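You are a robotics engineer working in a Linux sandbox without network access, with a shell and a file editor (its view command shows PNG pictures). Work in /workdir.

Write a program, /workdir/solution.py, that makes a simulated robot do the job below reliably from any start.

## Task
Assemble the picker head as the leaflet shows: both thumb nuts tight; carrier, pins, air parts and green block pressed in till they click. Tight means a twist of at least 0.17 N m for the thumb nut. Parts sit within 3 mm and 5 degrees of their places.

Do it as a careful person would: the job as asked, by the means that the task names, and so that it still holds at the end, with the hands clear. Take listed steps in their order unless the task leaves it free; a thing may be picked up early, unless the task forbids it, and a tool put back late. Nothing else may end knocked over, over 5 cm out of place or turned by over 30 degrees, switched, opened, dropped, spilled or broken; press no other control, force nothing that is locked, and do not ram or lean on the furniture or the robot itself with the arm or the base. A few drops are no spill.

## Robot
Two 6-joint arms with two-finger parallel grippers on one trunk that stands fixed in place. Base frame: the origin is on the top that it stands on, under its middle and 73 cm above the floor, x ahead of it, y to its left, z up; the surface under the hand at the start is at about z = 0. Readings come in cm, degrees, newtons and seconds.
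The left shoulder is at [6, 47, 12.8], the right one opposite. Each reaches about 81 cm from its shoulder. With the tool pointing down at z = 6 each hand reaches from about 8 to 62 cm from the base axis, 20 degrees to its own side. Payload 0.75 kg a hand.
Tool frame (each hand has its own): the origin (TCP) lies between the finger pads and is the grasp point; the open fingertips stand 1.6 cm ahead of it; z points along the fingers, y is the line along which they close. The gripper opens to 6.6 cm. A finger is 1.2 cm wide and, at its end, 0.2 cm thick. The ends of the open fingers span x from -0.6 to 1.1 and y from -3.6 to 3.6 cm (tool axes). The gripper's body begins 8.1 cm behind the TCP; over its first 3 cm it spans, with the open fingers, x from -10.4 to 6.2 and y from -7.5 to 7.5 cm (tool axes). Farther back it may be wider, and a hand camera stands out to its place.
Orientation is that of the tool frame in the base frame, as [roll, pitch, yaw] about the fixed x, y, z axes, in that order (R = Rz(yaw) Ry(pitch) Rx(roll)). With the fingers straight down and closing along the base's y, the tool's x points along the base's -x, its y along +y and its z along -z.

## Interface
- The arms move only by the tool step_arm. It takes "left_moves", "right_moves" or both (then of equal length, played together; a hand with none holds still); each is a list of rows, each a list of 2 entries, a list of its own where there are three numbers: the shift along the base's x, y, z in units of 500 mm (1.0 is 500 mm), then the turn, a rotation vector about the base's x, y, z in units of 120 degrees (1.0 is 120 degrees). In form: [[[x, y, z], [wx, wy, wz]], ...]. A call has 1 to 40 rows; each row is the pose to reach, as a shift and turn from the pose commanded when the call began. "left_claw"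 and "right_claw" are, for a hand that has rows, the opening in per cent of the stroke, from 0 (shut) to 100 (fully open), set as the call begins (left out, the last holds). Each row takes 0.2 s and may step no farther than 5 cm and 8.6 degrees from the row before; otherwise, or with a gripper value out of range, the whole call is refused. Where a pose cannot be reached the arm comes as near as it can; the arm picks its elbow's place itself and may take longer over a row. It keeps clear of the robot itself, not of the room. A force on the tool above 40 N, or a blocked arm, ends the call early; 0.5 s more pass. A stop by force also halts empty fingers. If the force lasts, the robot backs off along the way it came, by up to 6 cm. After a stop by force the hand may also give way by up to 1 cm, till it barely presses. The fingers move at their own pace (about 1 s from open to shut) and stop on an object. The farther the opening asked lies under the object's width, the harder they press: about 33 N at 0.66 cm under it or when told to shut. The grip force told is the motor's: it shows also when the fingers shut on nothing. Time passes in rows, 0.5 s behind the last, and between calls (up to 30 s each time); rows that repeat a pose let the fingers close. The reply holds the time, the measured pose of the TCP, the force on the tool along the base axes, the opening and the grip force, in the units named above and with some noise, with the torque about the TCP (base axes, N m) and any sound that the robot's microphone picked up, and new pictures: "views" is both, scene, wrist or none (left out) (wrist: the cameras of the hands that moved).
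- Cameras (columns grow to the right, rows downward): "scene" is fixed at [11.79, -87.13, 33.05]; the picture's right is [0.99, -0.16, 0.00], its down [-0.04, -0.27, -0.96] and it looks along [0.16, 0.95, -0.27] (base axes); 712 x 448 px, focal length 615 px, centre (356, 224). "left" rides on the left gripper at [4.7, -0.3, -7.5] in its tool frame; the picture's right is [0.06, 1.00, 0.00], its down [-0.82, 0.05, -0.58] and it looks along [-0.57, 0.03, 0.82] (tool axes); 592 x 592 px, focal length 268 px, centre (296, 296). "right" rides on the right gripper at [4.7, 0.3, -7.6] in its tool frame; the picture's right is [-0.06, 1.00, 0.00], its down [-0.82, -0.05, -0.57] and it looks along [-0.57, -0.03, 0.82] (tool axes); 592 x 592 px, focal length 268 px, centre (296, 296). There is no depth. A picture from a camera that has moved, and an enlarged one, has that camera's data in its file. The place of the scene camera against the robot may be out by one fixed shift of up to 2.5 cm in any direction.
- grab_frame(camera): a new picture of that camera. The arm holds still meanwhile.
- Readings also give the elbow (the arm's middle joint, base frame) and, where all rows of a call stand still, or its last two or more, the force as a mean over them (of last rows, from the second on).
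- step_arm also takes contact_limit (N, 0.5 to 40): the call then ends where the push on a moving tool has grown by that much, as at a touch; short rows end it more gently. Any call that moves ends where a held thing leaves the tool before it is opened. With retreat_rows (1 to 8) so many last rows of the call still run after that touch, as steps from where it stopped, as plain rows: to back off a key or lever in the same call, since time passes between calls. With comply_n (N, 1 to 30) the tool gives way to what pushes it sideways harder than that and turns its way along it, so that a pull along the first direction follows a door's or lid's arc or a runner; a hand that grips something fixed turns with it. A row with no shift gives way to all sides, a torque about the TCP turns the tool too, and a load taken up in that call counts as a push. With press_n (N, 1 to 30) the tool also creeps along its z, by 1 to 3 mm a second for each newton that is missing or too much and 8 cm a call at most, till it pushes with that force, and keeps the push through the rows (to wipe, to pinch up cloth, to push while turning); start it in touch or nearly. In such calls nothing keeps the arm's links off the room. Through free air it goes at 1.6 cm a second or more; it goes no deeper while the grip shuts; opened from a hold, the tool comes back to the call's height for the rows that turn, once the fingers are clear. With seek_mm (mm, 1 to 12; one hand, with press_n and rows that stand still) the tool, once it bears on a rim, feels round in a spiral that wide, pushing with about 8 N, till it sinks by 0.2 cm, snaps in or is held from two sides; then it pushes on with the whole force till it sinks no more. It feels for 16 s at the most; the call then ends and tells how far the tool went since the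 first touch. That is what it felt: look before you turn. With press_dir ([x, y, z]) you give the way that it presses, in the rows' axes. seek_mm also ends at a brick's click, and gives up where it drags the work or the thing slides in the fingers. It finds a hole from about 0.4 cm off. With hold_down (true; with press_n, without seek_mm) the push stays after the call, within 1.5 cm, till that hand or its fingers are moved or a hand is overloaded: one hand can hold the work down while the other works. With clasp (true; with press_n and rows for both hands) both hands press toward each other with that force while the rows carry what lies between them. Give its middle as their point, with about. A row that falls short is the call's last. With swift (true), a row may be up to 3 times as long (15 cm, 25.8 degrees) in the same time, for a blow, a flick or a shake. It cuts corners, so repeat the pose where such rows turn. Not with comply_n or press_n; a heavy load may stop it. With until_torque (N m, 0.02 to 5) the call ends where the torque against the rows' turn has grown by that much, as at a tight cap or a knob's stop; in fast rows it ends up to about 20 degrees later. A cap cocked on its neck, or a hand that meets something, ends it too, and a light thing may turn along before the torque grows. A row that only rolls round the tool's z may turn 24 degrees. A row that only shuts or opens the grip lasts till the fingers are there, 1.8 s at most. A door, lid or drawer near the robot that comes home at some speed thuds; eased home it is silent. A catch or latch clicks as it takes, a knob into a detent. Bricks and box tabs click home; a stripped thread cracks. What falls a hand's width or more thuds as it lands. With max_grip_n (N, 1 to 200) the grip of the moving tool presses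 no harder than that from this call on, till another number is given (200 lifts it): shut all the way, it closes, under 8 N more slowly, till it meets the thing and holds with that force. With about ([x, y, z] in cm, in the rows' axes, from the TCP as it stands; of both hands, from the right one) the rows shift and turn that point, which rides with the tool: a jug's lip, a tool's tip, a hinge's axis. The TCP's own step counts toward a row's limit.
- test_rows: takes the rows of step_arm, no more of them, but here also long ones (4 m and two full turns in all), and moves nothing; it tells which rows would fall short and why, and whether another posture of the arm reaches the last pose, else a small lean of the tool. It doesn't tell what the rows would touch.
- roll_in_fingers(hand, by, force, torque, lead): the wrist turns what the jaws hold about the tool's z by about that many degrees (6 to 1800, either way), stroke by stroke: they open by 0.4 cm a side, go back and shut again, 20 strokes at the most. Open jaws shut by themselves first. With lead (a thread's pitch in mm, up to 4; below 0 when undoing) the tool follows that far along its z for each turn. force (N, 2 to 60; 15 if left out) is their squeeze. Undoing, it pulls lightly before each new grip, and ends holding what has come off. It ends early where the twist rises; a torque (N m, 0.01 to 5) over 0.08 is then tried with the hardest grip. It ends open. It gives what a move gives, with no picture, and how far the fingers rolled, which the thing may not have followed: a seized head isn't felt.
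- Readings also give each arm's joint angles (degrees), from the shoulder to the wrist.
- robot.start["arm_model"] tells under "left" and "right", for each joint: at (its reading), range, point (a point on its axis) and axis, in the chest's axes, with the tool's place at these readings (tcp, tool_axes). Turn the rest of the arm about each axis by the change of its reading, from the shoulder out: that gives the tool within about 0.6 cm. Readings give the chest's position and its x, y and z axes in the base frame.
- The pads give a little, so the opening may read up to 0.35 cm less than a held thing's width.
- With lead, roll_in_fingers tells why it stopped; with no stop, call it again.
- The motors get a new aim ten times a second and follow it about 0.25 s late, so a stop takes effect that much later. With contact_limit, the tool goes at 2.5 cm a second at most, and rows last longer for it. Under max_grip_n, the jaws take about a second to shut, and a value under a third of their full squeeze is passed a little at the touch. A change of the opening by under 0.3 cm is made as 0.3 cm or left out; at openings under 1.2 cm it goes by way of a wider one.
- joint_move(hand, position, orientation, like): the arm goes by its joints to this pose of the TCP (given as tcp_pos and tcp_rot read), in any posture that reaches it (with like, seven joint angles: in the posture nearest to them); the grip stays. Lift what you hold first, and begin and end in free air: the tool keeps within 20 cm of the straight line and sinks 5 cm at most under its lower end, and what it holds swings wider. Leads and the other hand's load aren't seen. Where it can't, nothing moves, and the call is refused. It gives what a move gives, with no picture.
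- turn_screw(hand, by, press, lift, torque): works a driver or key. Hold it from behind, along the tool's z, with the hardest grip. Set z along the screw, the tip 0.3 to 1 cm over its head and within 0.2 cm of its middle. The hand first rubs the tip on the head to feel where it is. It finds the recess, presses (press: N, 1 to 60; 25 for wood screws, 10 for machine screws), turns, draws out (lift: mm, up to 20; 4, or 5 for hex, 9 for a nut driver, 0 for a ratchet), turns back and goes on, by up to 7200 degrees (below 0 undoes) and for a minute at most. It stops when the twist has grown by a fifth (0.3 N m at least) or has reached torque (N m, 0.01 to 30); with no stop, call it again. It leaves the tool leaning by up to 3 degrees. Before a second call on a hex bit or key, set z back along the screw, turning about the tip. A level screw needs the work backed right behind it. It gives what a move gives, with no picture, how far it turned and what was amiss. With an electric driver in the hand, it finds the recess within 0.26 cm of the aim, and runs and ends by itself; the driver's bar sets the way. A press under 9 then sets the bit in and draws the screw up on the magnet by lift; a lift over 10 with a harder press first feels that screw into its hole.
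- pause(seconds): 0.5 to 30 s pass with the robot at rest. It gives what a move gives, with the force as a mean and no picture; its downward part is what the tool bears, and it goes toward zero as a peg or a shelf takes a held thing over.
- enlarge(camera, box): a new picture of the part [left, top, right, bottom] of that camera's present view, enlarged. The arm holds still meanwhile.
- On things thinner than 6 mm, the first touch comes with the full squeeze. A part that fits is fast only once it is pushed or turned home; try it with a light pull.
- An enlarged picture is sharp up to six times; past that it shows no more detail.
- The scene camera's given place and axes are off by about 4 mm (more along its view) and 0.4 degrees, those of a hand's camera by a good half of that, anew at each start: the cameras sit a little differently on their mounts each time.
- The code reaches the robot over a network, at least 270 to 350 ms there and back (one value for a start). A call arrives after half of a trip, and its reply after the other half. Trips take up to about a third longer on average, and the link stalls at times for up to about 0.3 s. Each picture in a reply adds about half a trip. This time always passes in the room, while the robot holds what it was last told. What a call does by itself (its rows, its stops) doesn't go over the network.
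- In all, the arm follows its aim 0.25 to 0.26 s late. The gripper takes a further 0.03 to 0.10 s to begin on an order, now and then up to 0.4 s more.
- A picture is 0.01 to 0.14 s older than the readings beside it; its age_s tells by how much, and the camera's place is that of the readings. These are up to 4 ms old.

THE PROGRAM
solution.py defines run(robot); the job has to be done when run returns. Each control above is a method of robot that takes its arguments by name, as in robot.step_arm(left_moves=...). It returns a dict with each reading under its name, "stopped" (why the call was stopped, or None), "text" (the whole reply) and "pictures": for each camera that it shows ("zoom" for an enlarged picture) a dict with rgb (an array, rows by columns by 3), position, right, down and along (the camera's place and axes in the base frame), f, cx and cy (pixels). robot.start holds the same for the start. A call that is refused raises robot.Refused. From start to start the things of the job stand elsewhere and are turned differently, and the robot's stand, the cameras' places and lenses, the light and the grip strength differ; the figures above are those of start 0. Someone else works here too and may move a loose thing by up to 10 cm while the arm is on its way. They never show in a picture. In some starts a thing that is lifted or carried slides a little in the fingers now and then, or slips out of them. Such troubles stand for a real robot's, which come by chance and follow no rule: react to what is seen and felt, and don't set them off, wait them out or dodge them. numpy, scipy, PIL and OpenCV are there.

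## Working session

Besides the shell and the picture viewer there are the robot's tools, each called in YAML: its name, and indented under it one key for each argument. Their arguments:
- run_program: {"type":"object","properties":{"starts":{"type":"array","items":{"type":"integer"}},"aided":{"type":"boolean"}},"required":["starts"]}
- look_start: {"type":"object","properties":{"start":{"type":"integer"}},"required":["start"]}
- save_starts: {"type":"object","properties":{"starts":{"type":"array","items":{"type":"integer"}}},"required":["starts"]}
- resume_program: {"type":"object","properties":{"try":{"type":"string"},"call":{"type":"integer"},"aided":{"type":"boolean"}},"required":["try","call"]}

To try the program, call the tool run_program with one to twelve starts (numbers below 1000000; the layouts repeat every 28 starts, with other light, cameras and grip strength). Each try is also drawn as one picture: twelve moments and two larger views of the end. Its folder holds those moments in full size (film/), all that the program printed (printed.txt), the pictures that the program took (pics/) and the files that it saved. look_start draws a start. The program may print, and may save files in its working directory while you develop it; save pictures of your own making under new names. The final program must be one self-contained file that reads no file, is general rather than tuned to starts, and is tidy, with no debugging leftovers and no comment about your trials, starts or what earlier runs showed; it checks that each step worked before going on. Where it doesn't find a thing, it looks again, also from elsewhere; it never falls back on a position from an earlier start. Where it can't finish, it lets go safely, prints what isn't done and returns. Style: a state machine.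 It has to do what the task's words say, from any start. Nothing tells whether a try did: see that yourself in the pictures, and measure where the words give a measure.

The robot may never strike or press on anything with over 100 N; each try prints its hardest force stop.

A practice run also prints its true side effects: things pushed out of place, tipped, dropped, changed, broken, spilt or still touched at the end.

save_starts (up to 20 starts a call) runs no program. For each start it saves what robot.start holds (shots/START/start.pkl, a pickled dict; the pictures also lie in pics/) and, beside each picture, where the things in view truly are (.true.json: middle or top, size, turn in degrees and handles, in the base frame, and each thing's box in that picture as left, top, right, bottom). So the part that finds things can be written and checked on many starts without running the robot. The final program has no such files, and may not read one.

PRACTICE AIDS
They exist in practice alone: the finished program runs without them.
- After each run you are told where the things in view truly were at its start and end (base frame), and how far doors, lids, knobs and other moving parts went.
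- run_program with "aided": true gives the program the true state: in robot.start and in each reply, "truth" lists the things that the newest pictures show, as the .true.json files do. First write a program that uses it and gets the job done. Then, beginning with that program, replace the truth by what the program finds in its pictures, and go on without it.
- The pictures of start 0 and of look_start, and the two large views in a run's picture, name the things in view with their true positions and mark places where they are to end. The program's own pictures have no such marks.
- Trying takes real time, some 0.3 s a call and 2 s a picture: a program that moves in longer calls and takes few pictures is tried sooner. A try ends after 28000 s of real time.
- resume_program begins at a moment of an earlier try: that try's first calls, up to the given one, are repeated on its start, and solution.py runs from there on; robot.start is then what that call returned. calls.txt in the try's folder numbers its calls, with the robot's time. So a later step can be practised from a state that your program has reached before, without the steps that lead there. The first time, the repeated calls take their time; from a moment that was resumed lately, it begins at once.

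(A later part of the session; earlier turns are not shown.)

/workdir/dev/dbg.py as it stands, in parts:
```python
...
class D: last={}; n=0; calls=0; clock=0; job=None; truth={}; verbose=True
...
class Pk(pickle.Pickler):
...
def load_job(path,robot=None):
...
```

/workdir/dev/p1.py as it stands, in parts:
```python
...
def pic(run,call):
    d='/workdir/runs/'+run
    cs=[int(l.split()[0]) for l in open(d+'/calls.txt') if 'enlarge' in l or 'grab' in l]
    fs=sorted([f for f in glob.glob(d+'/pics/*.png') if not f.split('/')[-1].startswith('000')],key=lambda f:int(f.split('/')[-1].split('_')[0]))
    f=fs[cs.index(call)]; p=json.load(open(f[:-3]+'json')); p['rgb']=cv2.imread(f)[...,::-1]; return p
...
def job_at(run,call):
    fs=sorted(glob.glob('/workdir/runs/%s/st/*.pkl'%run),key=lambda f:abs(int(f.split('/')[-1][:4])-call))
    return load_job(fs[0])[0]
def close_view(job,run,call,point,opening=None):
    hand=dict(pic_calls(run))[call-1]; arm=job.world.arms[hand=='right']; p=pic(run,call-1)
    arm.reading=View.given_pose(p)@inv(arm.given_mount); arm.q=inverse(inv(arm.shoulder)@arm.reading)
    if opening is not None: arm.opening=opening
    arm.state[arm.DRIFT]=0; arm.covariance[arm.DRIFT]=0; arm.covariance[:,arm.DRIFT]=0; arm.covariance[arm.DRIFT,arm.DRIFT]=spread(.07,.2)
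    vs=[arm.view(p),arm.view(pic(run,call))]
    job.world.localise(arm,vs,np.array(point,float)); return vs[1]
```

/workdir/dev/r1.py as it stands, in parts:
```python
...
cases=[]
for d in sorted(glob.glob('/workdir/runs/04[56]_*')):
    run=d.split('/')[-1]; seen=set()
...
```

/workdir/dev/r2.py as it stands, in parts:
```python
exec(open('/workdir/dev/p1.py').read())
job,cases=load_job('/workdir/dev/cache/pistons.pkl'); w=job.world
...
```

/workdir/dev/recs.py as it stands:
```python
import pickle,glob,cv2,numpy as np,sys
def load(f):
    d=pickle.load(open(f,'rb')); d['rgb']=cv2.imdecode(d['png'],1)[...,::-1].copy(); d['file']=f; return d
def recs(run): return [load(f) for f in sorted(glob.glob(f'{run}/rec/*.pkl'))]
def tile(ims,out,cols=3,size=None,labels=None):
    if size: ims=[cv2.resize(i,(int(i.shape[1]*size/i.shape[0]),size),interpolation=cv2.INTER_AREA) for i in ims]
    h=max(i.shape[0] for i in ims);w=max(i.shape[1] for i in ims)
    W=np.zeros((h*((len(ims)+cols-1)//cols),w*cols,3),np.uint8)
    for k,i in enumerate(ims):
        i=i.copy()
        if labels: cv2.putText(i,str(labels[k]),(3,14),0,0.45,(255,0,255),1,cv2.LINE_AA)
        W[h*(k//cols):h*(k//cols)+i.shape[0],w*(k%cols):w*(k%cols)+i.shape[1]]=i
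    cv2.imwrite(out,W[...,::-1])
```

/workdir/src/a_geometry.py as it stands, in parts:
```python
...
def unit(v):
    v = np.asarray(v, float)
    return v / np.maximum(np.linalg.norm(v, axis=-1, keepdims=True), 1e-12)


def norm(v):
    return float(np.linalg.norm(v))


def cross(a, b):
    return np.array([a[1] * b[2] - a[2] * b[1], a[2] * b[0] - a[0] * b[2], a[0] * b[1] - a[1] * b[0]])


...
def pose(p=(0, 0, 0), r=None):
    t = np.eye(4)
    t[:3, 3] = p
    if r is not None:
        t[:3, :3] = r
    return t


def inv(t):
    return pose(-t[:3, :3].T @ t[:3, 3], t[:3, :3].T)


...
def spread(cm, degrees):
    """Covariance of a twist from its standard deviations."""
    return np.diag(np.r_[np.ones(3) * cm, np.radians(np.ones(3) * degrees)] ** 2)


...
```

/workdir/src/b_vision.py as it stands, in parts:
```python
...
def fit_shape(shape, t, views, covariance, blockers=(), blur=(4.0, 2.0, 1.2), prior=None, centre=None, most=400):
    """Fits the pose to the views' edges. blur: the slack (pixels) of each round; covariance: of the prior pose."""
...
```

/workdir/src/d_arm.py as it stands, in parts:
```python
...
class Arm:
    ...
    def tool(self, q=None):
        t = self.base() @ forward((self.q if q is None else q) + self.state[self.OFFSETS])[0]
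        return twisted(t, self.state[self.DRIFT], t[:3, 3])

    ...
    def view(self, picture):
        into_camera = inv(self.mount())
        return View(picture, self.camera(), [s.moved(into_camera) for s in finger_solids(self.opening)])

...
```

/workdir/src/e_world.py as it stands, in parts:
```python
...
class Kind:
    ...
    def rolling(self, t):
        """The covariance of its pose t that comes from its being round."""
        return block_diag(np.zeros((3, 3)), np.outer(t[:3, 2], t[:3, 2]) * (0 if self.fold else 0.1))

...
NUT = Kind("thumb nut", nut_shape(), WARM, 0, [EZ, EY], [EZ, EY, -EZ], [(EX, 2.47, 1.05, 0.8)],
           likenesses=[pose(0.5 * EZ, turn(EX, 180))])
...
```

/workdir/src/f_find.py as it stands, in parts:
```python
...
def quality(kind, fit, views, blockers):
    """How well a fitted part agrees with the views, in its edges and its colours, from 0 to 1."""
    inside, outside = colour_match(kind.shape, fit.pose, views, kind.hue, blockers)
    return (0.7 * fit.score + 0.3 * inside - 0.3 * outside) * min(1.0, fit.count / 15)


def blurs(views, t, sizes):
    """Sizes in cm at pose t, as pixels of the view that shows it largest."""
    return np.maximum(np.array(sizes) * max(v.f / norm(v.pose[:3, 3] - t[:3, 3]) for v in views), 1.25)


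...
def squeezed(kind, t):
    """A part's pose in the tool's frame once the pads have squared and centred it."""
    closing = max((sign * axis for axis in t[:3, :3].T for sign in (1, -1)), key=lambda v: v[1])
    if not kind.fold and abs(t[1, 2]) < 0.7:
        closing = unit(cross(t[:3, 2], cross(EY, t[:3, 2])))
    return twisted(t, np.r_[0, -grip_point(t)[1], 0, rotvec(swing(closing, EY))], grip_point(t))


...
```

```bash
cd /workdir && cat dev/sum.sh dev/lg.sh && awk '/CHOOSE end plate/{p=1} /CHOOSE thumb nut/{c++} c==2{exit} p' runs/050_start65/log.txt | grep -v "localise\|twist\|grip \|slide\|STEADY\|PLAN\| miss " | cut -c1-215 | head -150
```

```text
#!/bin/bash
# usage: sum.sh run-number
for d in /workdir/runs/$1_*; do echo "== $(basename $d) $(grep CHOOSE $d/log.txt | tail -1 | sed -E 's/ +/ /g')"; grep -E "FAILED|END |Error|POP" $d/log.txt | sed -E "s/ +/ /g; s/\[ /[/g; s/ \]/]/g; s/Trouble//; s/; the commanded pose is now the measured one//; s/piston.*carrier/carrier/" | cut -c1-${2:-200}; done
#!/bin/bash
# usage: lg.sh [from-call] [grep -v pattern] [dir]
d=${3:-$(ls -d /workdir/runs/* | tail -1)}
awk -v c=${1:-0} '$1>=c' $d/log.txt | grep -v -E "${2:-xxxx}" | sed -E 's/ +/ /g; s/\[ /[/g; s/ \]/]/g' | cut -c1-220
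 448  933s CHOOSE end plate 11:31
 448  933s   leg thumb nut left cost 0.1 final 1 pick [-15.1   -6.99   2.67] z[ 0.  0. -1.] x[0.55 0.83 0.  ] open 4.0 place [ 0.   -4.5  11.25] z[ 0.  0. -1.] x[0. 1. 0.] cpu 0.0
 448  933s   leg thumb nut left cost 12.1 final 0 pick [-21.15   9.76   1.19] z[-0.24 -0.55 -0.8 ] x[-0.33 -0.73  0.6 ] open 4.0 place [-12.67  18.19   2.55] z[-0.69 -0.4  -0.61] x[ 0.53  0.3  -0.79] cpu 1.0
 448  933s APPROACH thumb nut 
 451  939s   recognise thumb nut [-15.11  -6.99   1.61] z[0. 0. 1.] x[ 1.   -0.03 -0.  ] TRUE-est [ 0. -0. -0.] tilt 0 yaw -7.0 cpu 0.8
 451  939s     agree thumb nut 0.78
 451  939s   leg thumb nut left cost 0.0 final 1 pick [-15.11  -6.98   2.66] z[-0. -0. -1.] x[ 0.52  0.85 -0.  ] open 4.0 place [ 0.   -4.5  11.25] z[ 0.  0. -1.] x[0. 1. 0.] cpu 0.0
 451  939s GRASP thumb nut 
 458  954s CARRY thumb nut 
 461  958s   held 0.77 change [-0.01  0.01  0.03 -0.19  0.91  2.88] cpu 0.3
 461  958s ALIGN thumb nut 
 464  961s   held 0.76 change [-0.02 -0.    0.02  0.28 -0.34  1.7 ] cpu 0.2
 464  961s INSERT thumb nut 
 467  968s SCREW thumb nut 
 536 1245s    ! step_arm stopped in row 11 (left hand): the torque grew by the amount asked; the commanded pose is now the measured one | stopped in row 11 (left hand): the torque grew by the amount asked; the comma
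 550 1265s RELEASE thumb nut 
 553 1270s VERIFY thumb nut 
 555 1270s CHOOSE thumb nut 11:40
 555 1270s   leg thumb nut left cost 12.1 final 0 pick [-21.15   9.76   1.19] z[-0.24 -0.55 -0.8 ] x[-0.33 -0.73  0.6 ] open 4.0 place [-12.67  18.19   2.55] z[-0.69 -0.4  -0.61] x[ 0.53  0.3  -0.79] cpu 1.7
 555 1270s APPROACH thumb nut 
 558 1278s   recognise thumb nut [-21.33   9.33   0.82] z[ 0.    0.01 -1.  ] x[-0.99 -0.12 -0.01] TRUE-est [-0.1 -0.  -0. ] tilt 180 yaw -68.0 cpu 1.5
 558 1278s     agree thumb nut 0.89
 558 1278s   leg thumb nut left cost 11.2 final 0 pick [-21.14   9.78   1.21] z[-0.24 -0.55 -0.8 ] x[-0.32 -0.73  0.6 ] open 4.0 place [-12.67  18.19   2.55] z[-0.69 -0.4  -0.61] x[ 0.53  0.3  -0.79] cpu 1.8
 558 1278s GRASP thumb nut 
 565 1295s    ! step_arm stopped in row 1 (left hand): the force on the tool passed its limit at 47 N (the readings are from after the stop); the commanded pose is now the measured one | stopped in row 1 (left hand)
 565 1295s FAILED 1 Trouble('the fingers missed it') -> recover
 565 1295s RECOVER thumb nut 
 568 1302s SEARCH thumb nut 
 571 1308s     agree thumb nut 0.58
 574 1312s   recognise thumb nut [-21.7    9.45   0.8 ] z[-0.01  0.   -1.  ] x[-1.   -0.    0.01] TRUE-est [-0.1 -0.1  0. ] tilt 180 yaw -70.0 cpu 0.9
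 574 1312s     agree thumb nut 0.79
 574 1312s     agree thumb nut 0.62
 574 1312s   leg thumb nut left cost 12.1 final 0 pick [-22.18   9.45   1.19] z[ 0.6  0.  -0.8] x[0.8 0.  0.6] open 4.0 place [-12.67  18.19   2.55] z[-0.69 -0.4  -0.61] x[ 0.53  0.3  -0.79] cpu 1.5
 574 1312s APPROACH thumb nut 
 577 1325s   recognise thumb nut [-21.71   9.45   0.82] z[-0.01 -0.   -1.  ] x[-1.   -0.01  0.01] TRUE-est [-0.1 -0.  -0. ] tilt 180 yaw -70.0 cpu 1.2
 577 1325s     agree thumb nut 0.87
 577 1325s   leg thumb nut left cost 11.3 final 0 pick [-22.18   9.32   1.21] z[ 0.58  0.16 -0.8 ] x[0.77 0.21 0.6 ] open 4.0 place [-12.67  18.19   2.55] z[-0.69 -0.4  -0.61] x[ 0.53  0.3  -0.79] cpu 1.7
 577 1325s GRASP thumb nut 
 585 1345s CARRY thumb nut 
 586 1353s SET_DOWN thumb nut 
 588 1353s   held 0.90 change [  -0.2     0.01    0.5  -146.6   -48.51  -85.21] cpu 0.3
 591 1359s    ! step_arm stopped in row 3 (left hand): the force on the tool passed its limit at 51 N (the readings are from after the stop); the commanded pose is now the measured one | stopped in row 3 (left hand)
 591 1359s FAILED 2 Trouble('stopped in row 3 (left hand): the force on the tool passed its limit at 51 N (the readings are from after the stop); the commanded pose is now the measured one') -> recover
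 591 1359s RECOVER thumb nut 
 595 1363s   held 0.90 change [-0.    0.    0.01 -0.12  0.14 -0.56] cpu 0.3
 595 1363s   leg thumb nut left cost 2.2 final 0 pick [-11.88  18.42   7.  ] z[-0.79 -0.46 -0.4 ] x[ 0.35  0.21 -0.91] open 6.6 place [-13.     8.66   3.01] z[-0.01  0.39 -0.92] x[0.   0.92 0.39] cpu 0.1
 595 1363s CARRY thumb nut 
 596 1371s SET_DOWN thumb nut 
 598 1371s   held 0.84 change [ 0.    0.01  0.01 -0.36  0.17 -0.07] cpu 0.3
 603 1382s   leg thumb nut left cost 0.1 final 1 pick [-13.03   9.11   2.63] z[-0.    0.01 -1.  ] x[-0.47  0.88  0.01] open 4.0 place [ 0.    4.5  11.25] z[ 0.  0. -1.] x[0. 1. 0.] cpu 0.0
 603 1382s APPROACH thumb nut 
 606 1385s   recognise thumb nut [-13.03   8.89   1.62] z[ 0.  0. -1.] x[-1.    0.03 -0.  ] TRUE-est [-0.1  0.  -0. ] tilt 180 yaw 6.0 cpu 0.5
 606 1385s     agree thumb nut 0.83
 606 1385s   leg thumb nut left cost 14.3 final 0 pick [-13.47   8.66   2.  ] z[ 0.54  0.29 -0.79] x[0.7  0.37 0.61] open 4.0 place [-12.75  18.29   2.55] z[-0.51 -0.61 -0.61] x[ 0.39  0.47 -0.79] cpu 2.1
 606 1385s APPROACH thumb nut 
 609 1394s   recognise thumb nut [-13.04   8.88   1.6 ] z[-0.    0.01 -1.  ] x[-1.    0.06  0.  ] TRUE-est [-0.1  0.  -0. ] tilt 180 yaw 6.0 cpu 0.6
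 609 1394s     agree thumb nut 0.88
 609 1394s   leg thumb nut right cost 14.7 final 0 pick [-12.94   8.4    1.98] z[-0.12  0.6  -0.79] x[-0.16  0.77  0.62] open 4.0 place [-13.33 -26.81   2.55] z[ 0.69 -0.4  -0.61] x[-0.53  0.3  -0.79] cpu 2.0
 609 1394s APPROACH thumb nut 
 613 1411s   recognise thumb nut [-13.05   8.83   1.61] z[ 0.01  0.01 -1.  ] x[-1.    0.08 -0.01] TRUE-est [-0.1  0.1 -0. ] tilt 180 yaw 6.0 cpu 0.9
 613 1411s     agree thumb nut 0.88
 613 1411s   leg thumb nut left cost 14.5 final 0 pick [-13.42   8.52   1.99] z[ 0.47  0.4  -0.79] x[0.6  0.51 0.62] open 4.0 place [-12.75  18.29   2.55] z[-0.51 -0.61 -0.61] x[ 0.39  0.47 -0.79] cpu 2.2
 613 1411s APPROACH thumb nut 
 617 1429s   recognise thumb nut [-13.06   8.84   1.61] z[ 0.  0. -1.] x[-1.    0.05 -0.  ] TRUE-est [-0.   0.1 -0. ] tilt 180 yaw 6.0 cpu 1.1
 617 1429s     agree thumb nut 0.87
 617 1429s   leg thumb nut left cost 14.3 final 0 pick [-13.42   8.51   1.99] z[ 0.45  0.41 -0.79] x[0.59 0.53 0.61] open 4.0 place [-12.75  18.29   2.55] z[-0.51 -0.61 -0.61] x[ 0.39  0.47 -0.79] cpu 1.6
 617 1429s GRASP thumb nut 
 626 1450s CARRY thumb nut 
 627 1456s SET_DOWN thumb nut 
 629 1456s   held 0.89 change [  -0.29    0.01    0.5  -101.34 -126.07  -71.87] cpu 0.2
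 635 1469s   leg thumb nut left cost 5.3 final 0 pick [-12.39  18.57   2.68] z[-0.48 -0.58 -0.65] x[ 0.42  0.5  -0.76] open 4.0 place [-13.     8.48   2.48] z[ 0.    0.66 -0.75] x[0.   0.75 0.66] cpu 0.1
 635 1469s APPROACH thumb nut 
 638 1471s   recognise thumb nut [-13.02  17.95   2.05] z[0.65 0.76 0.  ] x[-0.62  0.53  0.58] TRUE-est [0.4 0.5 0.1] tilt 90 yaw -40.0 cpu 0.5
 638 1471s     agree thumb nut 0.85
 638 1471s   leg thumb nut left cost 5.5 final 0 pick [-12.44  18.62   2.53] z[-0.51 -0.6  -0.61] x[ 0.39  0.46 -0.79] open 4.0 place [-13.     8.51   2.51] z[ 0.    0.61 -0.79] x[0.   0.79 0.61] cpu 0.5
 638 1471s GRASP thumb nut 
 644 1485s CARRY thumb nut 
 645 1492s SET_DOWN thumb nut 
 647 1492s   held 0.80 change [-0.02  0.02  0.05 -1.12  6.69  0.88] cpu 0.3
 652 1502s   leg thumb nut left cost 0.1 final 1 pick [-13.03   8.96   2.56] z[-0.    0.01 -1.  ] x[-0.32  0.95  0.01] open 4.0 place [ 0.    4.5  11.25] z[ 0.  0. -1.] x[0. 1. 0.] cpu 0.0
 652 1502s APPROACH thumb nut 
 655 1505s   recognise thumb nut [-13.08   8.77   1.61] z[-0.  0. -1.] x[-1.    0.06  0.  ] TRUE-est [-0.  0. -0.] tilt 180 yaw 45.0 cpu 0.6
 655 1505s     agree thumb nut 0.82
 655 1505s   leg thumb nut left cost 18.3 final 0 pick [-12.99   8.29   2.  ] z[-0.12  0.6  -0.79] x[-0.16  0.77  0.61] open 4.0 place [-12.75  18.29   2.55] z[-0.51 -0.61 -0.61] x[ 0.39  0.47 -0.79] cpu 1.9
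 655 1505s APPROACH thumb nut 
 658 1511s   recognise thumb nut [-13.09   8.8    1.66] z[ 0.  0. -1.] x[-1.    0.07 -0.  ] TRUE-est [-0.  -0.  -0.1] tilt 180 yaw 45.0 cpu 1.0
 658 1511s     agree thumb nut 0.87
 658 1511s   leg thumb nut left cost 16.9 final 0 pick [-13.37   8.4    2.05] z[ 0.34  0.51 -0.79] x[0.44 0.66 0.61] open 4.0 place [-12.75  18.29   2.55] z[-0.51 -0.61 -0.61] x[ 0.39  0.47 -0.79] cpu 2.4
 658 1511s APPROACH thumb nut 
 661 1520s   recognise thumb nut [-13.1    8.79   1.62] z[-0.  0. -1.] x[-1.    0.04  0.  ] TRUE-est [-0.  0. -0.] tilt 180 yaw 45.0 cpu 0.7
 661 1520s     agree thumb nut 0.72
 661 1520s   leg thumb nut left cost 18.3 final 0 pick [-12.99   8.32   2.  ] z[-0.14  0.6  -0.79] x[-0.17  0.77  0.61] open 4.0 place [-12.75  18.29   2.55] z[-0.51 -0.61 -0.61] x[ 0.39  0.47 -0.79] cpu 2.3
 661 1520s APPROACH thumb nut 
 664 1527s   recognise thumb nut [-13.1    8.79   1.62] z[ 0.  0. -1.] x[-1.    0.04 -0.  ] TRUE-est [-0.  0. -0.] tilt 180 yaw 45.0 cpu 0.7
 664 1527s     agree thumb nut 0.87
 664 1527s   leg thumb nut left cost 18.2 final 0 pick [-13.46   8.46   2.  ] z[ 0.45  0.41 -0.79] x[0.58 0.53 0.61] open 4.0 place [-12.75  18.29   2.55] z[-0.51 -0.61 -0.61] x[ 0.39  0.47 -0.79] cpu 2.0
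 664 1527s GRASP thumb nut 
 673 1551s CARRY thumb nut 
 674 1557s SET_DOWN thumb nut 
 676 1557s   held 0.89 change [  -0.3     0.01    0.48 -102.16 -125.82  -73.28] cpu 0.3
 682 1569s   leg thumb nut left cost 7.3 final 0 pick [-12.48  18.56   2.65] z[-0.49 -0.58 -0.65] x[ 0.42  0.5  -0.76] open 4.0 place [-13.     8.48   2.48] z[ 0.    0.66 -0.75] x[0.   0.75 0.66] cpu 0.0
 682 1569s APPROACH thumb nut 
 685 1571s   recognise thumb nut [-12.92  17.77   2.04] z[ 0.64  0.77 -0.01] x[-0.29  0.25  0.92] TRUE-est [0.4 0.4 0.1] tilt 90 yaw 140.0 cpu 0.4
 685 1571s     agree thumb nut 0.85
 685 1571s   leg thumb nut left cost 7.6 final 0 pick [-12.35  18.45   2.52] z[-0.51 -0.61 -0.6 ] x[ 0.39  0.46 -0.8 ] open 4.0 place [-13.     8.51   2.51] z[ 0.    0.61 -0.79] x[0.   0.79 0.61] cpu 0.4
 685 1571s GRASP thumb nut 
 692 1588s CARRY thumb nut 
 693 1594s SET_DOWN thumb nut 
 695 1594s   held 0.82 change [-0.03  0.01  0.03 -0.51  7.8   0.59] cpu 0.2
 701 1606s   leg thumb nut left cost 0.1 final 1 pick [-13.02   9.01   2.57] z[ 0.  0. -1.] x[0.14 0.99 0.  ] open 4.0 place [ 0.    4.5  11.25] z[ 0.  0. -1.] x[0. 1. 0.] cpu 0.0
 701 1606s APPROACH thumb nut 
 704 1609s   recognise thumb nut [-13.02   8.8    1.62] z[-0.    0.01 -1.  ] x[-1.    0.04  0.  ] TRUE-est [ 0.  0. -0.] tilt 180 yaw 106.0 cpu 0.6
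 704 1609s     agree thumb nut 0.84
 704 1609s   leg thumb nut right cost 21.5 final 0 pick [-12.91   8.32   2.  ] z[-0.14  0.6  -0.79] x[-0.18  0.77  0.62] open 4.0 place [-12.67 -27.19   2.55] z[-0.69  0.4  -0.61] x[ 0.53 -0.3  -0.79] cpu 0.6
 704 1609s APPROACH thumb nut 
 708 1624s   recognise thumb nut [-13.04   8.71   1.51] z[ 0.    0.01 -1.  ] x[-1.    0.04 -0.  ] TRUE-est [0.  0.1 0.1] tilt 180 yaw 106.0 cpu 0.8
 708 1624s     agree thumb nut 0.88
 708 1624s   leg thumb nut right cost 25.2 final 0 pick [-13.3    8.29   1.89] z[ 0.33  0.52 -0.79] x[0.42 0.67 0.61] open 4.0 place [-12.67 -27.19   2.55] z[-0.69  0.4  -0.61] x[ 0.53 -0.3  -0.79] cpu 0.6
 708 1624s APPROACH thumb nut 
 712 1638s   recognise thumb nut [-13.03   8.73   1.63] z[ 0.01  0.   -1.  ] x[-1.    0.04 -0.01] TRUE-est [ 0.   0.1 -0. ] tilt 180 yaw 106.0 cpu 0.7
 712 1638s     agree thumb nut 0.87
 712 1638s   leg thumb nut right cost 21.1 final 0 pick [-13.39   8.4    2.01] z[ 0.45  0.42 -0.79] x[0.58 0.54 0.62] open 4.0 place [-12.67 -27.19   2.55] z[-0.69  0.4  -0.61] x[ 0.53 -0.3  -0.79] cpu 0.5
 712 1638s GRASP thumb nut 
 720 1657s CARRY thumb nut 
 721 1665s SET_DOWN thumb nut 
 723 1665s   held 0.89 change [ -0.32  -0.01   0.5   99.53 127.33  78.49] cpu 0.4
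 729 1677s FAILED 3 'it is laid down too often' -> steady
 729 1677s   leg thumb nut right cost 9.3 final 0 pick [-12.32 -27.34   2.73] z[-0.61  0.36 -0.7 ] x[ 0.61 -0.35 -0.71] open 4.0 place [-13.4   -6.4    2.45] z[ 0.5   0.5  -0.71] x[0.5  0.5  0.71] cpu 0.1
 729 1677s APPROACH thumb nut 
 732 1679s   recognise thumb nut [-12.72 -27.42   2.06] z[-0.87  0.5   0.  ] x[-0.5  -0.87  0.01] TRUE-est [ 0.1  0.  -0.1] tilt 90 yaw 60.0 cpu 0.5
 732 1679s     agree thumb nut 0.81
 732 1679s   leg thumb nut left cost 7.9 final 1 pick [-13.54 -26.95   2.46] z[ 0.75 -0.43 -0.5 ] x[-0.43  0.25 -0.86] open 4.0 place [ 0.    4.1  11.14] z[ 0.    0.5  -0.87] x[0.   0.87 0.5 ] cpu 0.0
 732 1679s APPROACH thumb nut 
 736 1694s   recognise thumb nut [-12.69 -27.44   2.1 ] z[-0.87  0.5   0.01] x[-0.5  -0.87  0.02] TRUE-est [ 0.1  0.  -0.1] tilt 90 yaw 60.0 cpu 1.1
 736 1694s     agree thumb nut 0.86
 736 1694s   leg thumb nut left cost 7.6 final 1 pick [-13.51 -26.97   2.5 ] z[ 0.75 -0.43 -0.51] x[-0.44  0.25 -0.86] open 4.0 place [ 0.    4.1  11.14] z[ 0.    0.5  -0.87] x[0.   0.87 0.5 ] cpu 0.0
 736 1694s GRASP thumb nut 
 742 1709s CARRY thumb nut 
 745 1715s   held 0.96 change [-0.08  0.01  0.16  0.29  0.01 -0.1 ] cpu 0.3
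 745 1715s ALIGN thumb nut 
 749 1720s   held 0.97 change [-0.   -0.    0.01  0.2   0.04 -0.12] cpu 0.3
 749 1720s INSERT thumb nut 
 754 1731s SCREW thumb nut 
 815 2000s    ! step_arm stopped in row 10 (left hand): the torque grew by the amount asked; the commanded pose is now the measured one | stopped in row 10 (left hand): the torque grew by the amount asked; the comma
 823 2014s RELEASE thumb nut 
 826 2019s VERIFY thumb nut 
```

```bash
cd /workdir && cat dev/sheet.py; ls runs/050_start65/dbg | grep -E "^0(558|565|588|595|629|638|647|676|685|732|745)" | tr '\n' ' '; python dev/sheet.py 4 380 $(ls runs/050_start65/dbg/* | grep -E "/0(558|588|595|629|638|647|732|745)"); awk '$1>=558 && $1<=567' runs/050_start65/log.txt | cut -c1-190
```

```text
import sys,glob,cv2
sys.path.insert(0,'/workdir/dev')
from recs import tile
fs=[]
cols=int(sys.argv[1]); size=int(sys.argv[2])
for a in sys.argv[3:]: fs+=sorted(glob.glob(a))
tile([cv2.imread(f)[...,::-1] for f in fs],'/workdir/pics/a.png',cols,size)
print(len(fs))
0558_060_rec.jpg 0588_063_held.jpg 0595_064_held.jpg 0629_070_held.jpg 0638_071_rec.jpg 0647_072_held.jpg 0676_077_held.jpg 0685_078_rec.jpg 0732_084_rec.jpg 0745_086_held.jpg 8
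 558 1278s    localise 0.78 n 342 corr [ 0.06  0.01  0.01 -0.   -0.05  0.11]
 558 1278s   recognise thumb nut [-21.33   9.33   0.82] z[ 0.    0.01 -1.  ] x[-0.99 -0.12 -0.01] TRUE-est [-0.1 -0.  -0. ] tilt 180 yaw -68.0 cpu 1.5
 558 1278s     agree thumb nut 0.89
 558 1278s PLAN thumb nut 
 558 1278s   leg thumb nut left cost 11.2 final 0 pick [-21.14   9.78   1.21] z[-0.24 -0.55 -0.8 ] x[-0.32 -0.73  0.6 ] open 4.0 place [-12.67  18.19   2.55] z[-0.69 -0.4  -0.61] x[ 0.53  0.
 558 1278s GRASP thumb nut 
 559 1284s    grip 3.97 -> 4.01 0.1
 560 1286s    slide l [-21.14   9.78   3.21] err [-0.04  0.01  0.09 -0.18  0.14  0.15] F [-0.  5. -2.] 
 561 1289s    slide l [-21.14   9.78   1.91] err [ 0.01  0.12 -0.02 -0.04 -0.19 -0.16] F [-3.  1. -1.] 
 562 1290s    slide l [-21.14   9.78   1.21] err [ 0.11 -0.05  0.33 -0.5   0.06  0.18] F [-1. 11.  6.] 
 563 1292s    slide l [-21.14   9.78   1.21] err [ 0.11 -0.06  0.33 -0.53 -0.01  0.04] F [2. 8. 9.] 
 564 1294s    slide l [-21.2    9.81   1.01] err [ 0.18 -0.08  0.52 -1.   -0.09  0.12] F [ 2. 13. 13.] 
 565 1295s    ! step_arm stopped in row 1 (left hand): the force on the tool passed its limit at 47 N (the readings are from after the stop); the commanded pose is now the measured one | sto
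 565 1295s    grip 0.00 -> 2.93 0.2
 565 1295s FAILED 1 Trouble('the fingers missed it') -> recover
 565 1295s RECOVER thumb nut 
 567 1299s    grip 3.75 -> 3.76 0.1
```

View /workdir/pics/a.png

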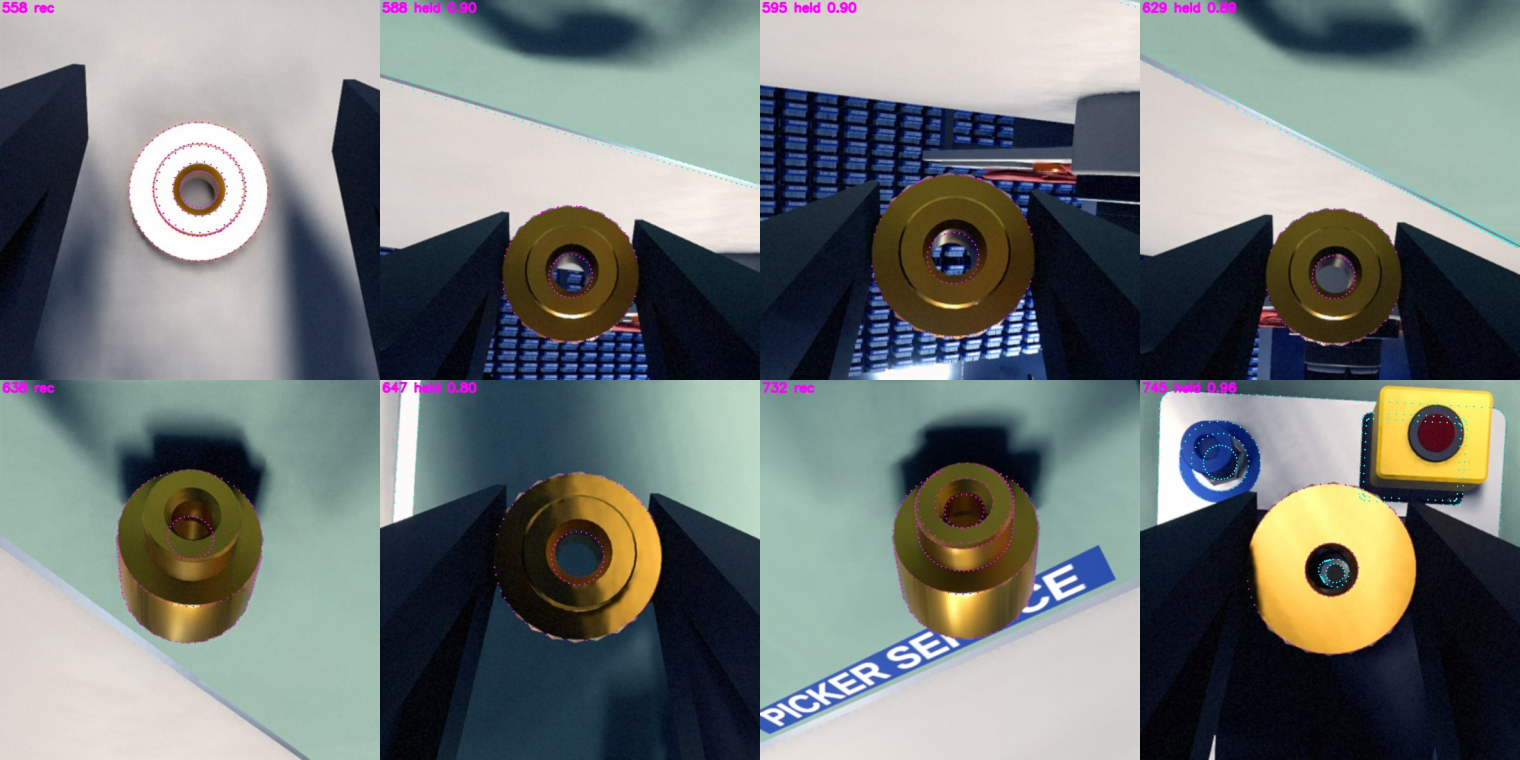

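```bash
cd /workdir && grep -n "^def outline_of" -A32 src/b_vision.py; grep -n "^class Fit" -A75 src/b_vision.py; grep -h "recognise thumb nut" runs/04[456]_*/log.txt runs/050_*/log.txt | grep -o "tilt [0-9]*" | sort | uniq -c | tr '\n' ';'
```

```text
94:def outline_of(shape, t, view, blockers=(), most=400):
95-    """The shape's visible edge points at pose t: places, pixels, normals in the picture, weights, hues.
96-
97-    A row of hues holds the colour class beside the edge and whether the edge is on the silhouette.
98-    """
99-    eye = apply(inv(t), view.pose[:3, 3])
100-    edges = shape.edges
101-    sight = eye - edges[:, :3]
102-    front1, front2 = (sight * edges[:, 6:9]).sum(1) > 0, (sight * edges[:, 9:12]).sum(1) > 0
103-    edges = np.c_[edges, front1 != front2][(front1 != front2) | (front1 & (edges[:, 12] > 0))]
104-    pixels = view.project(apply(t, edges[:, :3]))
105-    edges = edges[((pixels > 0) & (pixels < view.size)).all(1)]
106-    if len(edges) > 1.5 * most:
107-        total = np.cumsum(edges[:, 13])
108-        edges = edges[np.unique(np.searchsorted(total, (np.arange(1.5 * most) + 0.5) * total[-1] / (1.5 * most + 1)))]
109-        edges[:, 13] = 1
110-    edges = edges[view.shows(apply(t, edges[:, :3]), blockers)]
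111-    for solid in shape.solids:
112-        edges = edges[~solid.hides(edges[:, :3] + np.outer(edges[:, 14], EZ), eye, -0.03)]
113-    points = apply(t, edges[:, :3])
114-    pixels = view.project(points)
115-    along = view.project(points + 0.01 * edges[:, 3:6] @ t[:3, :3].T) - pixels
116-    full = 0.01 * view.f / np.linalg.norm(points - view.pose[:3, 3], axis=1)
117-    weights = edges[:, 13] * np.minimum(np.linalg.norm(along, axis=1) / full, 1)
118-    return points, pixels, unit(along)[:, ::-1] * (1, -1), weights, edges[:, 15:].astype(int)
119-
120-
121-def without_edges(view, things):
122-    """A copy of the view in which the edges of these shapes, at their poses, count for little."""
123-    view = copy.copy(view)
124-    view.known, view._maps = view.known.copy(), {}
125-    for shape, t in things:
126-        points, pixels, normals, _, _ = outline_of(shape, t, view, most=5000)
159:class Fit:
160-    """A fitted pose, its information matrix, and the share of the outline that met an edge."""
161-
162-    def __init__(self, t, information, score, count):
163-        self.pose, self.information, self.score, self.count = t, information, score, count
164-
165-
166-def fit_shape(shape, t, views, covariance, blockers=(), blur=(4.0, 2.0, 1.2), prior=None, centre=None, most=400):
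167-    """Fits the pose to the views' edges. blur: the slack (pixels) of each round; covariance: of the prior pose."""
168-    prior = t if prior is None else prior
169-    centre = prior[:3, 3] if centre is None else centre
170-    stiffness = np.linalg.inv(covariance)
171-    information, score, count = np.zeros((6, 6)), 0.0, 0.0
172-    for slack in blur:
173-        rows = []
174-        for view in views:
175-            points, pixels, normals, weights, hues = outline_of(shape, t, view, blockers, most)
176-            if len(points) < 4:
177-                continue
178-            local = apply(inv(view.pose), points)
179-            gradient = np.c_[normals, -(normals * local[:, :2]).sum(1) / local[:, 2]] * view.f / local[:, 2:]
180-            gradient = gradient @ view.pose[:3, :3].T
181-            rows.append((np.c_[gradient, np.cross(points - centre, gradient)], weights,
182-                         *edge_marks(view, pixels, normals, hues, int(2.5 * slack + 2))))
183-        if not rows:
184-            return Fit(t, np.zeros((6, 6)), 0.0, 0.0)
185-        jacobian, weights, places, strengths = (np.concatenate(r) for r in zip(*rows))
186-        change = t @ inv(prior)
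187-        drift = np.r_[apply(change, centre) - centre, rotvec(change)]
188-        step, count = np.zeros(6), weights.sum()
189-        trust = min(1.0, 60 / count)
190-        for width in slack * np.array([1.0, 1.0, 0.85, 0.85, 0.7, 0.7]):
191-            misses = places - (jacobian @ step)[:, None]
192-            likely = strengths * np.exp(-0.5 * (misses / width) ** 2)
193-            likely /= likely.sum(1, keepdims=True) + 0.15
194-            pull = weights * trust / width ** 2
195-            information = jacobian.T @ (jacobian * (pull * likely.sum(1))[:, None])
196-            step += np.linalg.solve(information + stiffness,
197-                                    jacobian.T @ (pull * (likely * misses).sum(1)) - stiffness @ (drift + step))
198-        misses = places - (jacobian @ step)[:, None]
199-        score = weights @ (strengths * np.exp(-0.5 * (misses / max(slack, 1.5)) ** 2)).max(1) / count
200-        t = twisted(t, step, centre)
201-    return Fit(t, information, score, count)
202-
203-
204-def skin_of(shape, t, view, blockers=(), most=150):
205-    """The pixels and colour classes of the shape's visible coloured points."""
206-    eye = apply(inv(t), view.pose[:3, 3])
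207-    skin = shape.skin[(unit(eye - shape.skin[:, :3]) * shape.skin[:, 3:6]).sum(1) > 0.3]
208-    skin = skin[::len(skin) // most + 1]
209-    skin = skin[view.shows(apply(t, skin[:, :3]), blockers)]
210-    for solid in shape.solids:
211-        skin = skin[~solid.hides(skin[:, :3], eye, -0.06)]
212-    return view.project(apply(t, skin[:, :3])), skin[:, 6].astype(int)
213-
214-
215-def silhouette(shape, t, view):
216-    mask = np.zeros(view.size[::-1], np.uint8)
217-    for solid in shape.solids:
218-        corners = np.clip(view.project(apply(t, solid.corners)), -5000, 5000)
219-        cv2.fillConvexPoly(mask, cv2.convexHull(np.int32(corners * 8)), 1, shift=3)
220-    return mask
221-
222-
223-def colour_match(shape, t, views, hue, blockers=()):
224-    """The share of the shape that has its own colours, and the share of its surroundings that has its hue."""
225-    inside, outside = [], []
226-    for view in views:
227-        pixels, colours = skin_of(shape, t, view, blockers)
228-        if len(pixels) < 4:
229-            continue
230-        inside.append(own_colour(view.sample(pixels), colours).mean())
231-        if hue < DARK:
232-            gap = cv2.distanceTransform(1 - silhouette(shape, t, view), cv2.DIST_L2, 3)
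233-            per_cm = view.f / norm(t[:3, 3] - view.pose[:3, 3])
234-            rim = np.argwhere((gap > 1.5 + 0.05 * per_cm) & (gap < 2.5 + 0.3 * per_cm))[:, ::-1]
     89 tilt 0;     23 tilt 180;      4 tilt 29;      1 tilt 6;      1 tilt 7;      5 tilt 90;
```

```bash
cd /workdir && cat > dev/n1.py <<'E'
exec(open('/workdir/dev/p1.py').read())
import re
cases=[]
for d in sorted(glob.glob('/workdir/runs/04[56]_*')+glob.glob('/workdir/runs/050_*')):
    run=d.split('/')[-1]
    if not os.path.exists(d+'/log.txt') or not glob.glob(d+'/st/*'): continue
    L=open(d+'/log.txt').read().split('\n'); state=''; grasp=None; first=False
    for l in L:
        m=re.match(r' *(\d+) +\d+s ([A-Z_]+) (.*)',l)
        if m and m[2]!='FAILED':
            state=m[3]
            if m[2]=='GRASP': grasp=int(m[1]); first=True
        m=re.match(r' *(\d+) .*recognise thumb nut \[(.*?)\] z\[(.*?)\] x\[(.*?)\] TRUE-est \[(.*?)\] tilt (\d+)',l)
        try:
            if m:
                c=int(m[1]); p,z,x,e=(np.array(m[k].split(),float) for k in (2,3,4,5)); z=unit(z); y=unit(cross(z,x))
                if norm(e)>0.9 or (int(m[6])==0 and c%3): continue
                t=pose(p,np.array([cross(y,z),y,z]).T); job=job_at(run,c)
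                v=close_view(job,run,c,p); v.blinds=[]
                cases.append((run,c,'rec',int(m[6]),t,v))
            m=re.match(r' *(\d+) .*held (\S+) change',l)
            if m and 'thumb nut' in state and first:
                first=False; c=int(m[1]); job=job_at(run,grasp); leg=job.leg; arm=leg.arm; arm.opening=2.4
                t=arm.tool()@squeezed(NUT,inv(leg.pick)@job.part.pose); v=arm.view(pic(run,c))
                if leg.final and c%2: continue
                cases.append((run,c,'held',int(leg.final),t,v))
        except Exception as ex: print(run,l[:40],repr(ex))
D.job=job; Pk(open('/workdir/dev/cache/nuts.pkl','wb'),4).dump((job,cases,0)); print(len(cases))
E
cat > dev/n2.py <<'E'
exec(open('/workdir/dev/p1.py').read())
job,cases=load_job('/workdir/dev/cache/nuts.pkl'); w=job.world
for run,c,what,lab,t,v in cases:
    r=[]
    for like in NUT.likenesses:
        u=t@like
        f=fit_shape(NUT.shape,u,[v],spread(0.15,4)+NUT.rolling(u),(),blurs([v],u,(0.12,0.08,0.05,0.03)),most=250)
        r.append((f.score,f.count,quality(NUT,f,[v],())))
    s=unit(v.pose[:3,3]-t[:3,3])@t[:3,2]
    print(run[4:],c,what,lab,'z%.1f'%t[2,2],'view %3.0f'%np.degrees(np.arccos(s)),'kept %.2f %3d %.2f'%r[0],'flip %.2f %3d %.2f'%r[1],'| %.2f'%(r[0][2]-r[1][2]),'%3.0f'%((r[0][0]-.5)*r[0][1]-(r[1][0]-.5)*r[1][1]))
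E
python dev/n1.py; python dev/n2.py | sort -k3,4 -s
```

```text
76
start7 522 held 0 z1.0 view   7 kept 0.77  95 0.71 flip 0.42 203 0.47 | 0.24  41
start9 583 held 0 z-1.0 view 172 kept 0.75 206 0.83 flip 0.78  80 0.85 | -0.02  30
start9 602 held 0 z-0.0 view  15 kept 0.83  96 0.85 flip 0.35 231 0.52 | 0.33  67
start36 455 held 0 z1.0 view  29 kept 0.80 111 0.83 flip 0.44 229 0.57 | 0.27  48
start63 511 held 0 z1.0 view   1 kept 0.88  88 0.89 flip 0.52 190 0.62 | 0.27  30
start65 588 held 0 z-1.0 view 173 kept 0.80 198 0.86 flip 0.82  82 0.87 | -0.01  34
start65 629 held 0 z-1.0 view 173 kept 0.81 201 0.87 flip 0.82  81 0.87 | -0.00  37
start65 647 held 0 z0.1 view   7 kept 0.78  88 0.80 flip 0.78 201 0.80 | 0.00 -32
start65 676 held 0 z-1.0 view 173 kept 0.80 202 0.86 flip 0.82  80 0.87 | -0.01  36
start65 695 held 0 z0.1 view   7 kept 0.77  88 0.79 flip 0.77 200 0.80 | -0.00 -31
start65 723 held 0 z-1.0 view 171 kept 0.77 216 0.84 flip 0.83  94 0.88 | -0.04  27
start66 582 held 0 z1.0 view  32 kept 0.85 109 0.88 flip 0.48 226 0.61 | 0.27  43
start11 510 held 1 z1.0 view  28 kept 0.68 113 0.72 flip 0.39 231 0.52 | 0.21  46
start12 462 held 1 z0.9 view  30 kept 0.70 113 0.76 flip 0.35 230 0.50 | 0.26  57
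start13 556 held 1 z1.0 view  29 kept 0.73 111 0.78 flip 0.46 227 0.58 | 0.20  34
start13 658 held 1 z1.0 view  37 kept 0.86 108 0.86 flip 0.56 218 0.66 | 0.20  25
start14 450 held 1 z1.0 view  28 kept 0.75 108 0.79 flip 0.38 225 0.51 | 0.29  55
start15 508 held 1 z1.0 view  27 kept 0.67 114 0.70 flip 0.34 234 0.47 | 0.23  58
start16 464 held 1 z1.0 view  29 kept 0.74 101 0.78 flip 0.38 224 0.52 | 0.26  51
start16 562 held 1 z1.0 view  37 kept 0.86 109 0.86 flip 0.46 221 0.58 | 0.29  49
start3 390 held 1 z1.0 view  29 kept 0.72 110 0.76 flip 0.45 230 0.55 | 0.20  35
start7 420 held 1 z1.0 view  28 kept 0.78 110 0.81 flip 0.46 227 0.59 | 0.23  39
start9 450 held 1 z1.0 view  29 kept 0.73 111 0.75 flip 0.39 228 0.51 | 0.24  51
start29 514 held 1 z1.0 view  44 kept 0.91  98 0.92 flip 0.50 190 0.63 | 0.29  41
start30 834 held 1 z1.0 view  13 kept 0.69 103 0.60 flip 0.42 218 0.40 | 0.20  37
start32 420 held 1 z1.0 view  37 kept 0.84 111 0.88 flip 0.53 215 0.66 | 0.23  32
start32 538 held 1 z1.0 view  29 kept 0.69 113 0.74 flip 0.38 230 0.52 | 0.23  49
start34 566 held 1 z1.0 view  30 kept 0.63 111 0.67 flip 0.32 233 0.45 | 0.22  57
start36 354 held 1 z1.0 view  29 kept 0.72 111 0.76 flip 0.39 227 0.53 | 0.24  49
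start41 512 held 1 z1.0 view  38 kept 0.84 107 0.84 flip 0.57 220 0.65 | 0.19  21
start56 514 held 1 z1.0 view  27 kept 0.64 114 0.71 flip 0.33 231 0.46 | 0.25  56
start59 420 held 1 z1.0 view  28 kept 0.67 114 0.70 flip 0.45 231 0.53 | 0.17  31
start63 412 held 1 z1.0 view  32 kept 0.85 114 0.89 flip 0.45 231 0.60 | 0.28  51
start63 528 held 1 z1.0 view  30 kept 0.73 111 0.76 flip 0.41 228 0.54 | 0.22  47
start66 602 held 1 z1.0 view  29 kept 0.78 111 0.82 flip 0.39 231 0.53 | 0.28  56
start67 510 held 1 z1.0 view  13 kept 0.83 101 0.83 flip 0.42 230 0.52 | 0.31  53
start67 640 held 1 z1.0 view  29 kept 0.71 115 0.74 flip 0.35 234 0.47 | 0.26  60
start29 66 rec 0 z1.0 view  22 kept 0.84 126 0.85 flip 0.36 255 0.51 | 0.34  78
start29 504 rec 0 z1.0 view  29 kept 0.77 128 0.74 flip 0.44 257 0.51 | 0.23  51
start30 66 rec 0 z1.0 view  32 kept 0.86 131 0.84 flip 0.36 263 0.49 | 0.35  83
start30 819 rec 0 z1.0 view  21 kept 0.88 126 0.89 flip 0.39 257 0.55 | 0.34  75
start30 822 rec 0 z1.0 view   9 kept 0.87  97 0.82 flip 0.53 222 0.60 | 0.22  29
start32 411 rec 0 z1.0 view  23 kept 0.84 124 0.84 flip 0.45 253 0.58 | 0.27  54
start34 450 rec 0 z1.0 view  21 kept 0.84 124 0.89 flip 0.38 250 0.56 | 0.32  73
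start36 63 rec 0 z1.0 view  21 kept 0.82 129 0.76 flip 0.36 256 0.40 | 0.35  77
start36 345 rec 0 z1.0 view  19 kept 0.77 124 0.78 flip 0.43 250 0.54 | 0.24  51
start41 60 rec 0 z1.0 view  33 kept 0.81 131 0.85 flip 0.37 265 0.54 | 0.31  77
start44 513 rec 0 z1.0 view  25 kept 0.76 126 0.74 flip 0.38 253 0.47 | 0.26  62
start59 513 rec 0 z1.0 view   9 kept 0.91  97 0.88 flip 0.55 217 0.64 | 0.24  28
start63 519 rec 0 z1.0 view  20 kept 0.81 124 0.83 flip 0.49 250 0.60 | 0.23  40
start66 570 rec 0 z1.0 view  22 kept 0.89 125 0.88 flip 0.43 251 0.59 | 0.29  67
start66 591 rec 0 z1.0 view  18 kept 0.81 124 0.84 flip 0.46 250 0.59 | 0.25  50
start67 501 rec 0 z1.0 view   9 kept 0.96  99 0.96 flip 0.40 230 0.57 | 0.40  68
start67 630 rec 0 z1.0 view  18 kept 0.85 124 0.86 flip 0.45 250 0.57 | 0.29  57
start68 558 rec 0 z1.0 view  18 kept 0.84 124 0.83 flip 0.50 248 0.60 | 0.23  43
start65 65 rec 180 z-1.0 view 150 kept 0.71 262 0.79 flip 0.71 129 0.78 | 0.01  29
start65 558 rec 180 z-1.0 view 176 kept 0.89 203 0.86 flip 0.87  88 0.85 | 0.01  46
start65 574 rec 180 z-1.0 view 150 kept 0.72 262 0.76 flip 0.71 132 0.75 | 0.01  29
start65 577 rec 180 z-1.0 view 175 kept 0.87 203 0.85 flip 0.86  88 0.84 | 0.01  43
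start65 606 rec 180 z-1.0 view 160 kept 0.72 250 0.78 flip 0.69 124 0.75 | 0.02  33
start65 609 rec 180 z-1.0 view 176 kept 0.87 203 0.85 flip 0.87  88 0.85 | -0.00  42
start65 613 rec 180 z-1.0 view 174 kept 0.88 215 0.85 flip 0.88  88 0.85 | 0.00  48
start65 617 rec 180 z-1.0 view 175 kept 0.86 211 0.84 flip 0.88  88 0.86 | -0.02  41
start65 655 rec 180 z-1.0 view 161 kept 0.73 250 0.78 flip 0.68 122 0.75 | 0.03  37
start65 658 rec 180 z-1.0 view 175 kept 0.80 206 0.84 flip 0.82  88 0.87 | -0.03  34
start65 661 rec 180 z-1.0 view 175 kept 0.77 203 0.69 flip 0.75  88 0.65 | 0.04  33
start65 664 rec 180 z-1.0 view 175 kept 0.82 204 0.84 flip 0.81  88 0.86 | -0.01  37
start65 704 rec 180 z-1.0 view 160 kept 0.73 250 0.78 flip 0.68 124 0.74 | 0.03  35
start65 708 rec 180 z-1.0 view 176 kept 0.89 211 0.86 flip 0.88  88 0.86 | 0.00  48
start65 712 rec 180 z-1.0 view 173 kept 0.86 219 0.85 flip 0.88  88 0.86 | -0.02  45
start33 538 rec 29 z0.9 view  38 kept 0.82 122 0.86 flip 0.45 237 0.60 | 0.26  52
start68 453 rec 29 z0.9 view  29 kept 0.80 122 0.86 flip 0.32 239 0.52 | 0.34  79
start65 638 rec 90 z0.0 view  36 kept 0.74 136 0.82 flip 0.72 267 0.81 | 0.02 -26
start65 685 rec 90 z-0.0 view  38 kept 0.76 135 0.82 flip 0.73 266 0.81 | 0.02 -26
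start65 732 rec 90 z0.0 view 137 kept 0.70 257 0.79 flip 0.67 139 0.75 | 0.03  27
start65 736 rec 90 z0.0 view  26 kept 0.82 128 0.87 flip 0.44 259 0.61 | 0.26  56
```

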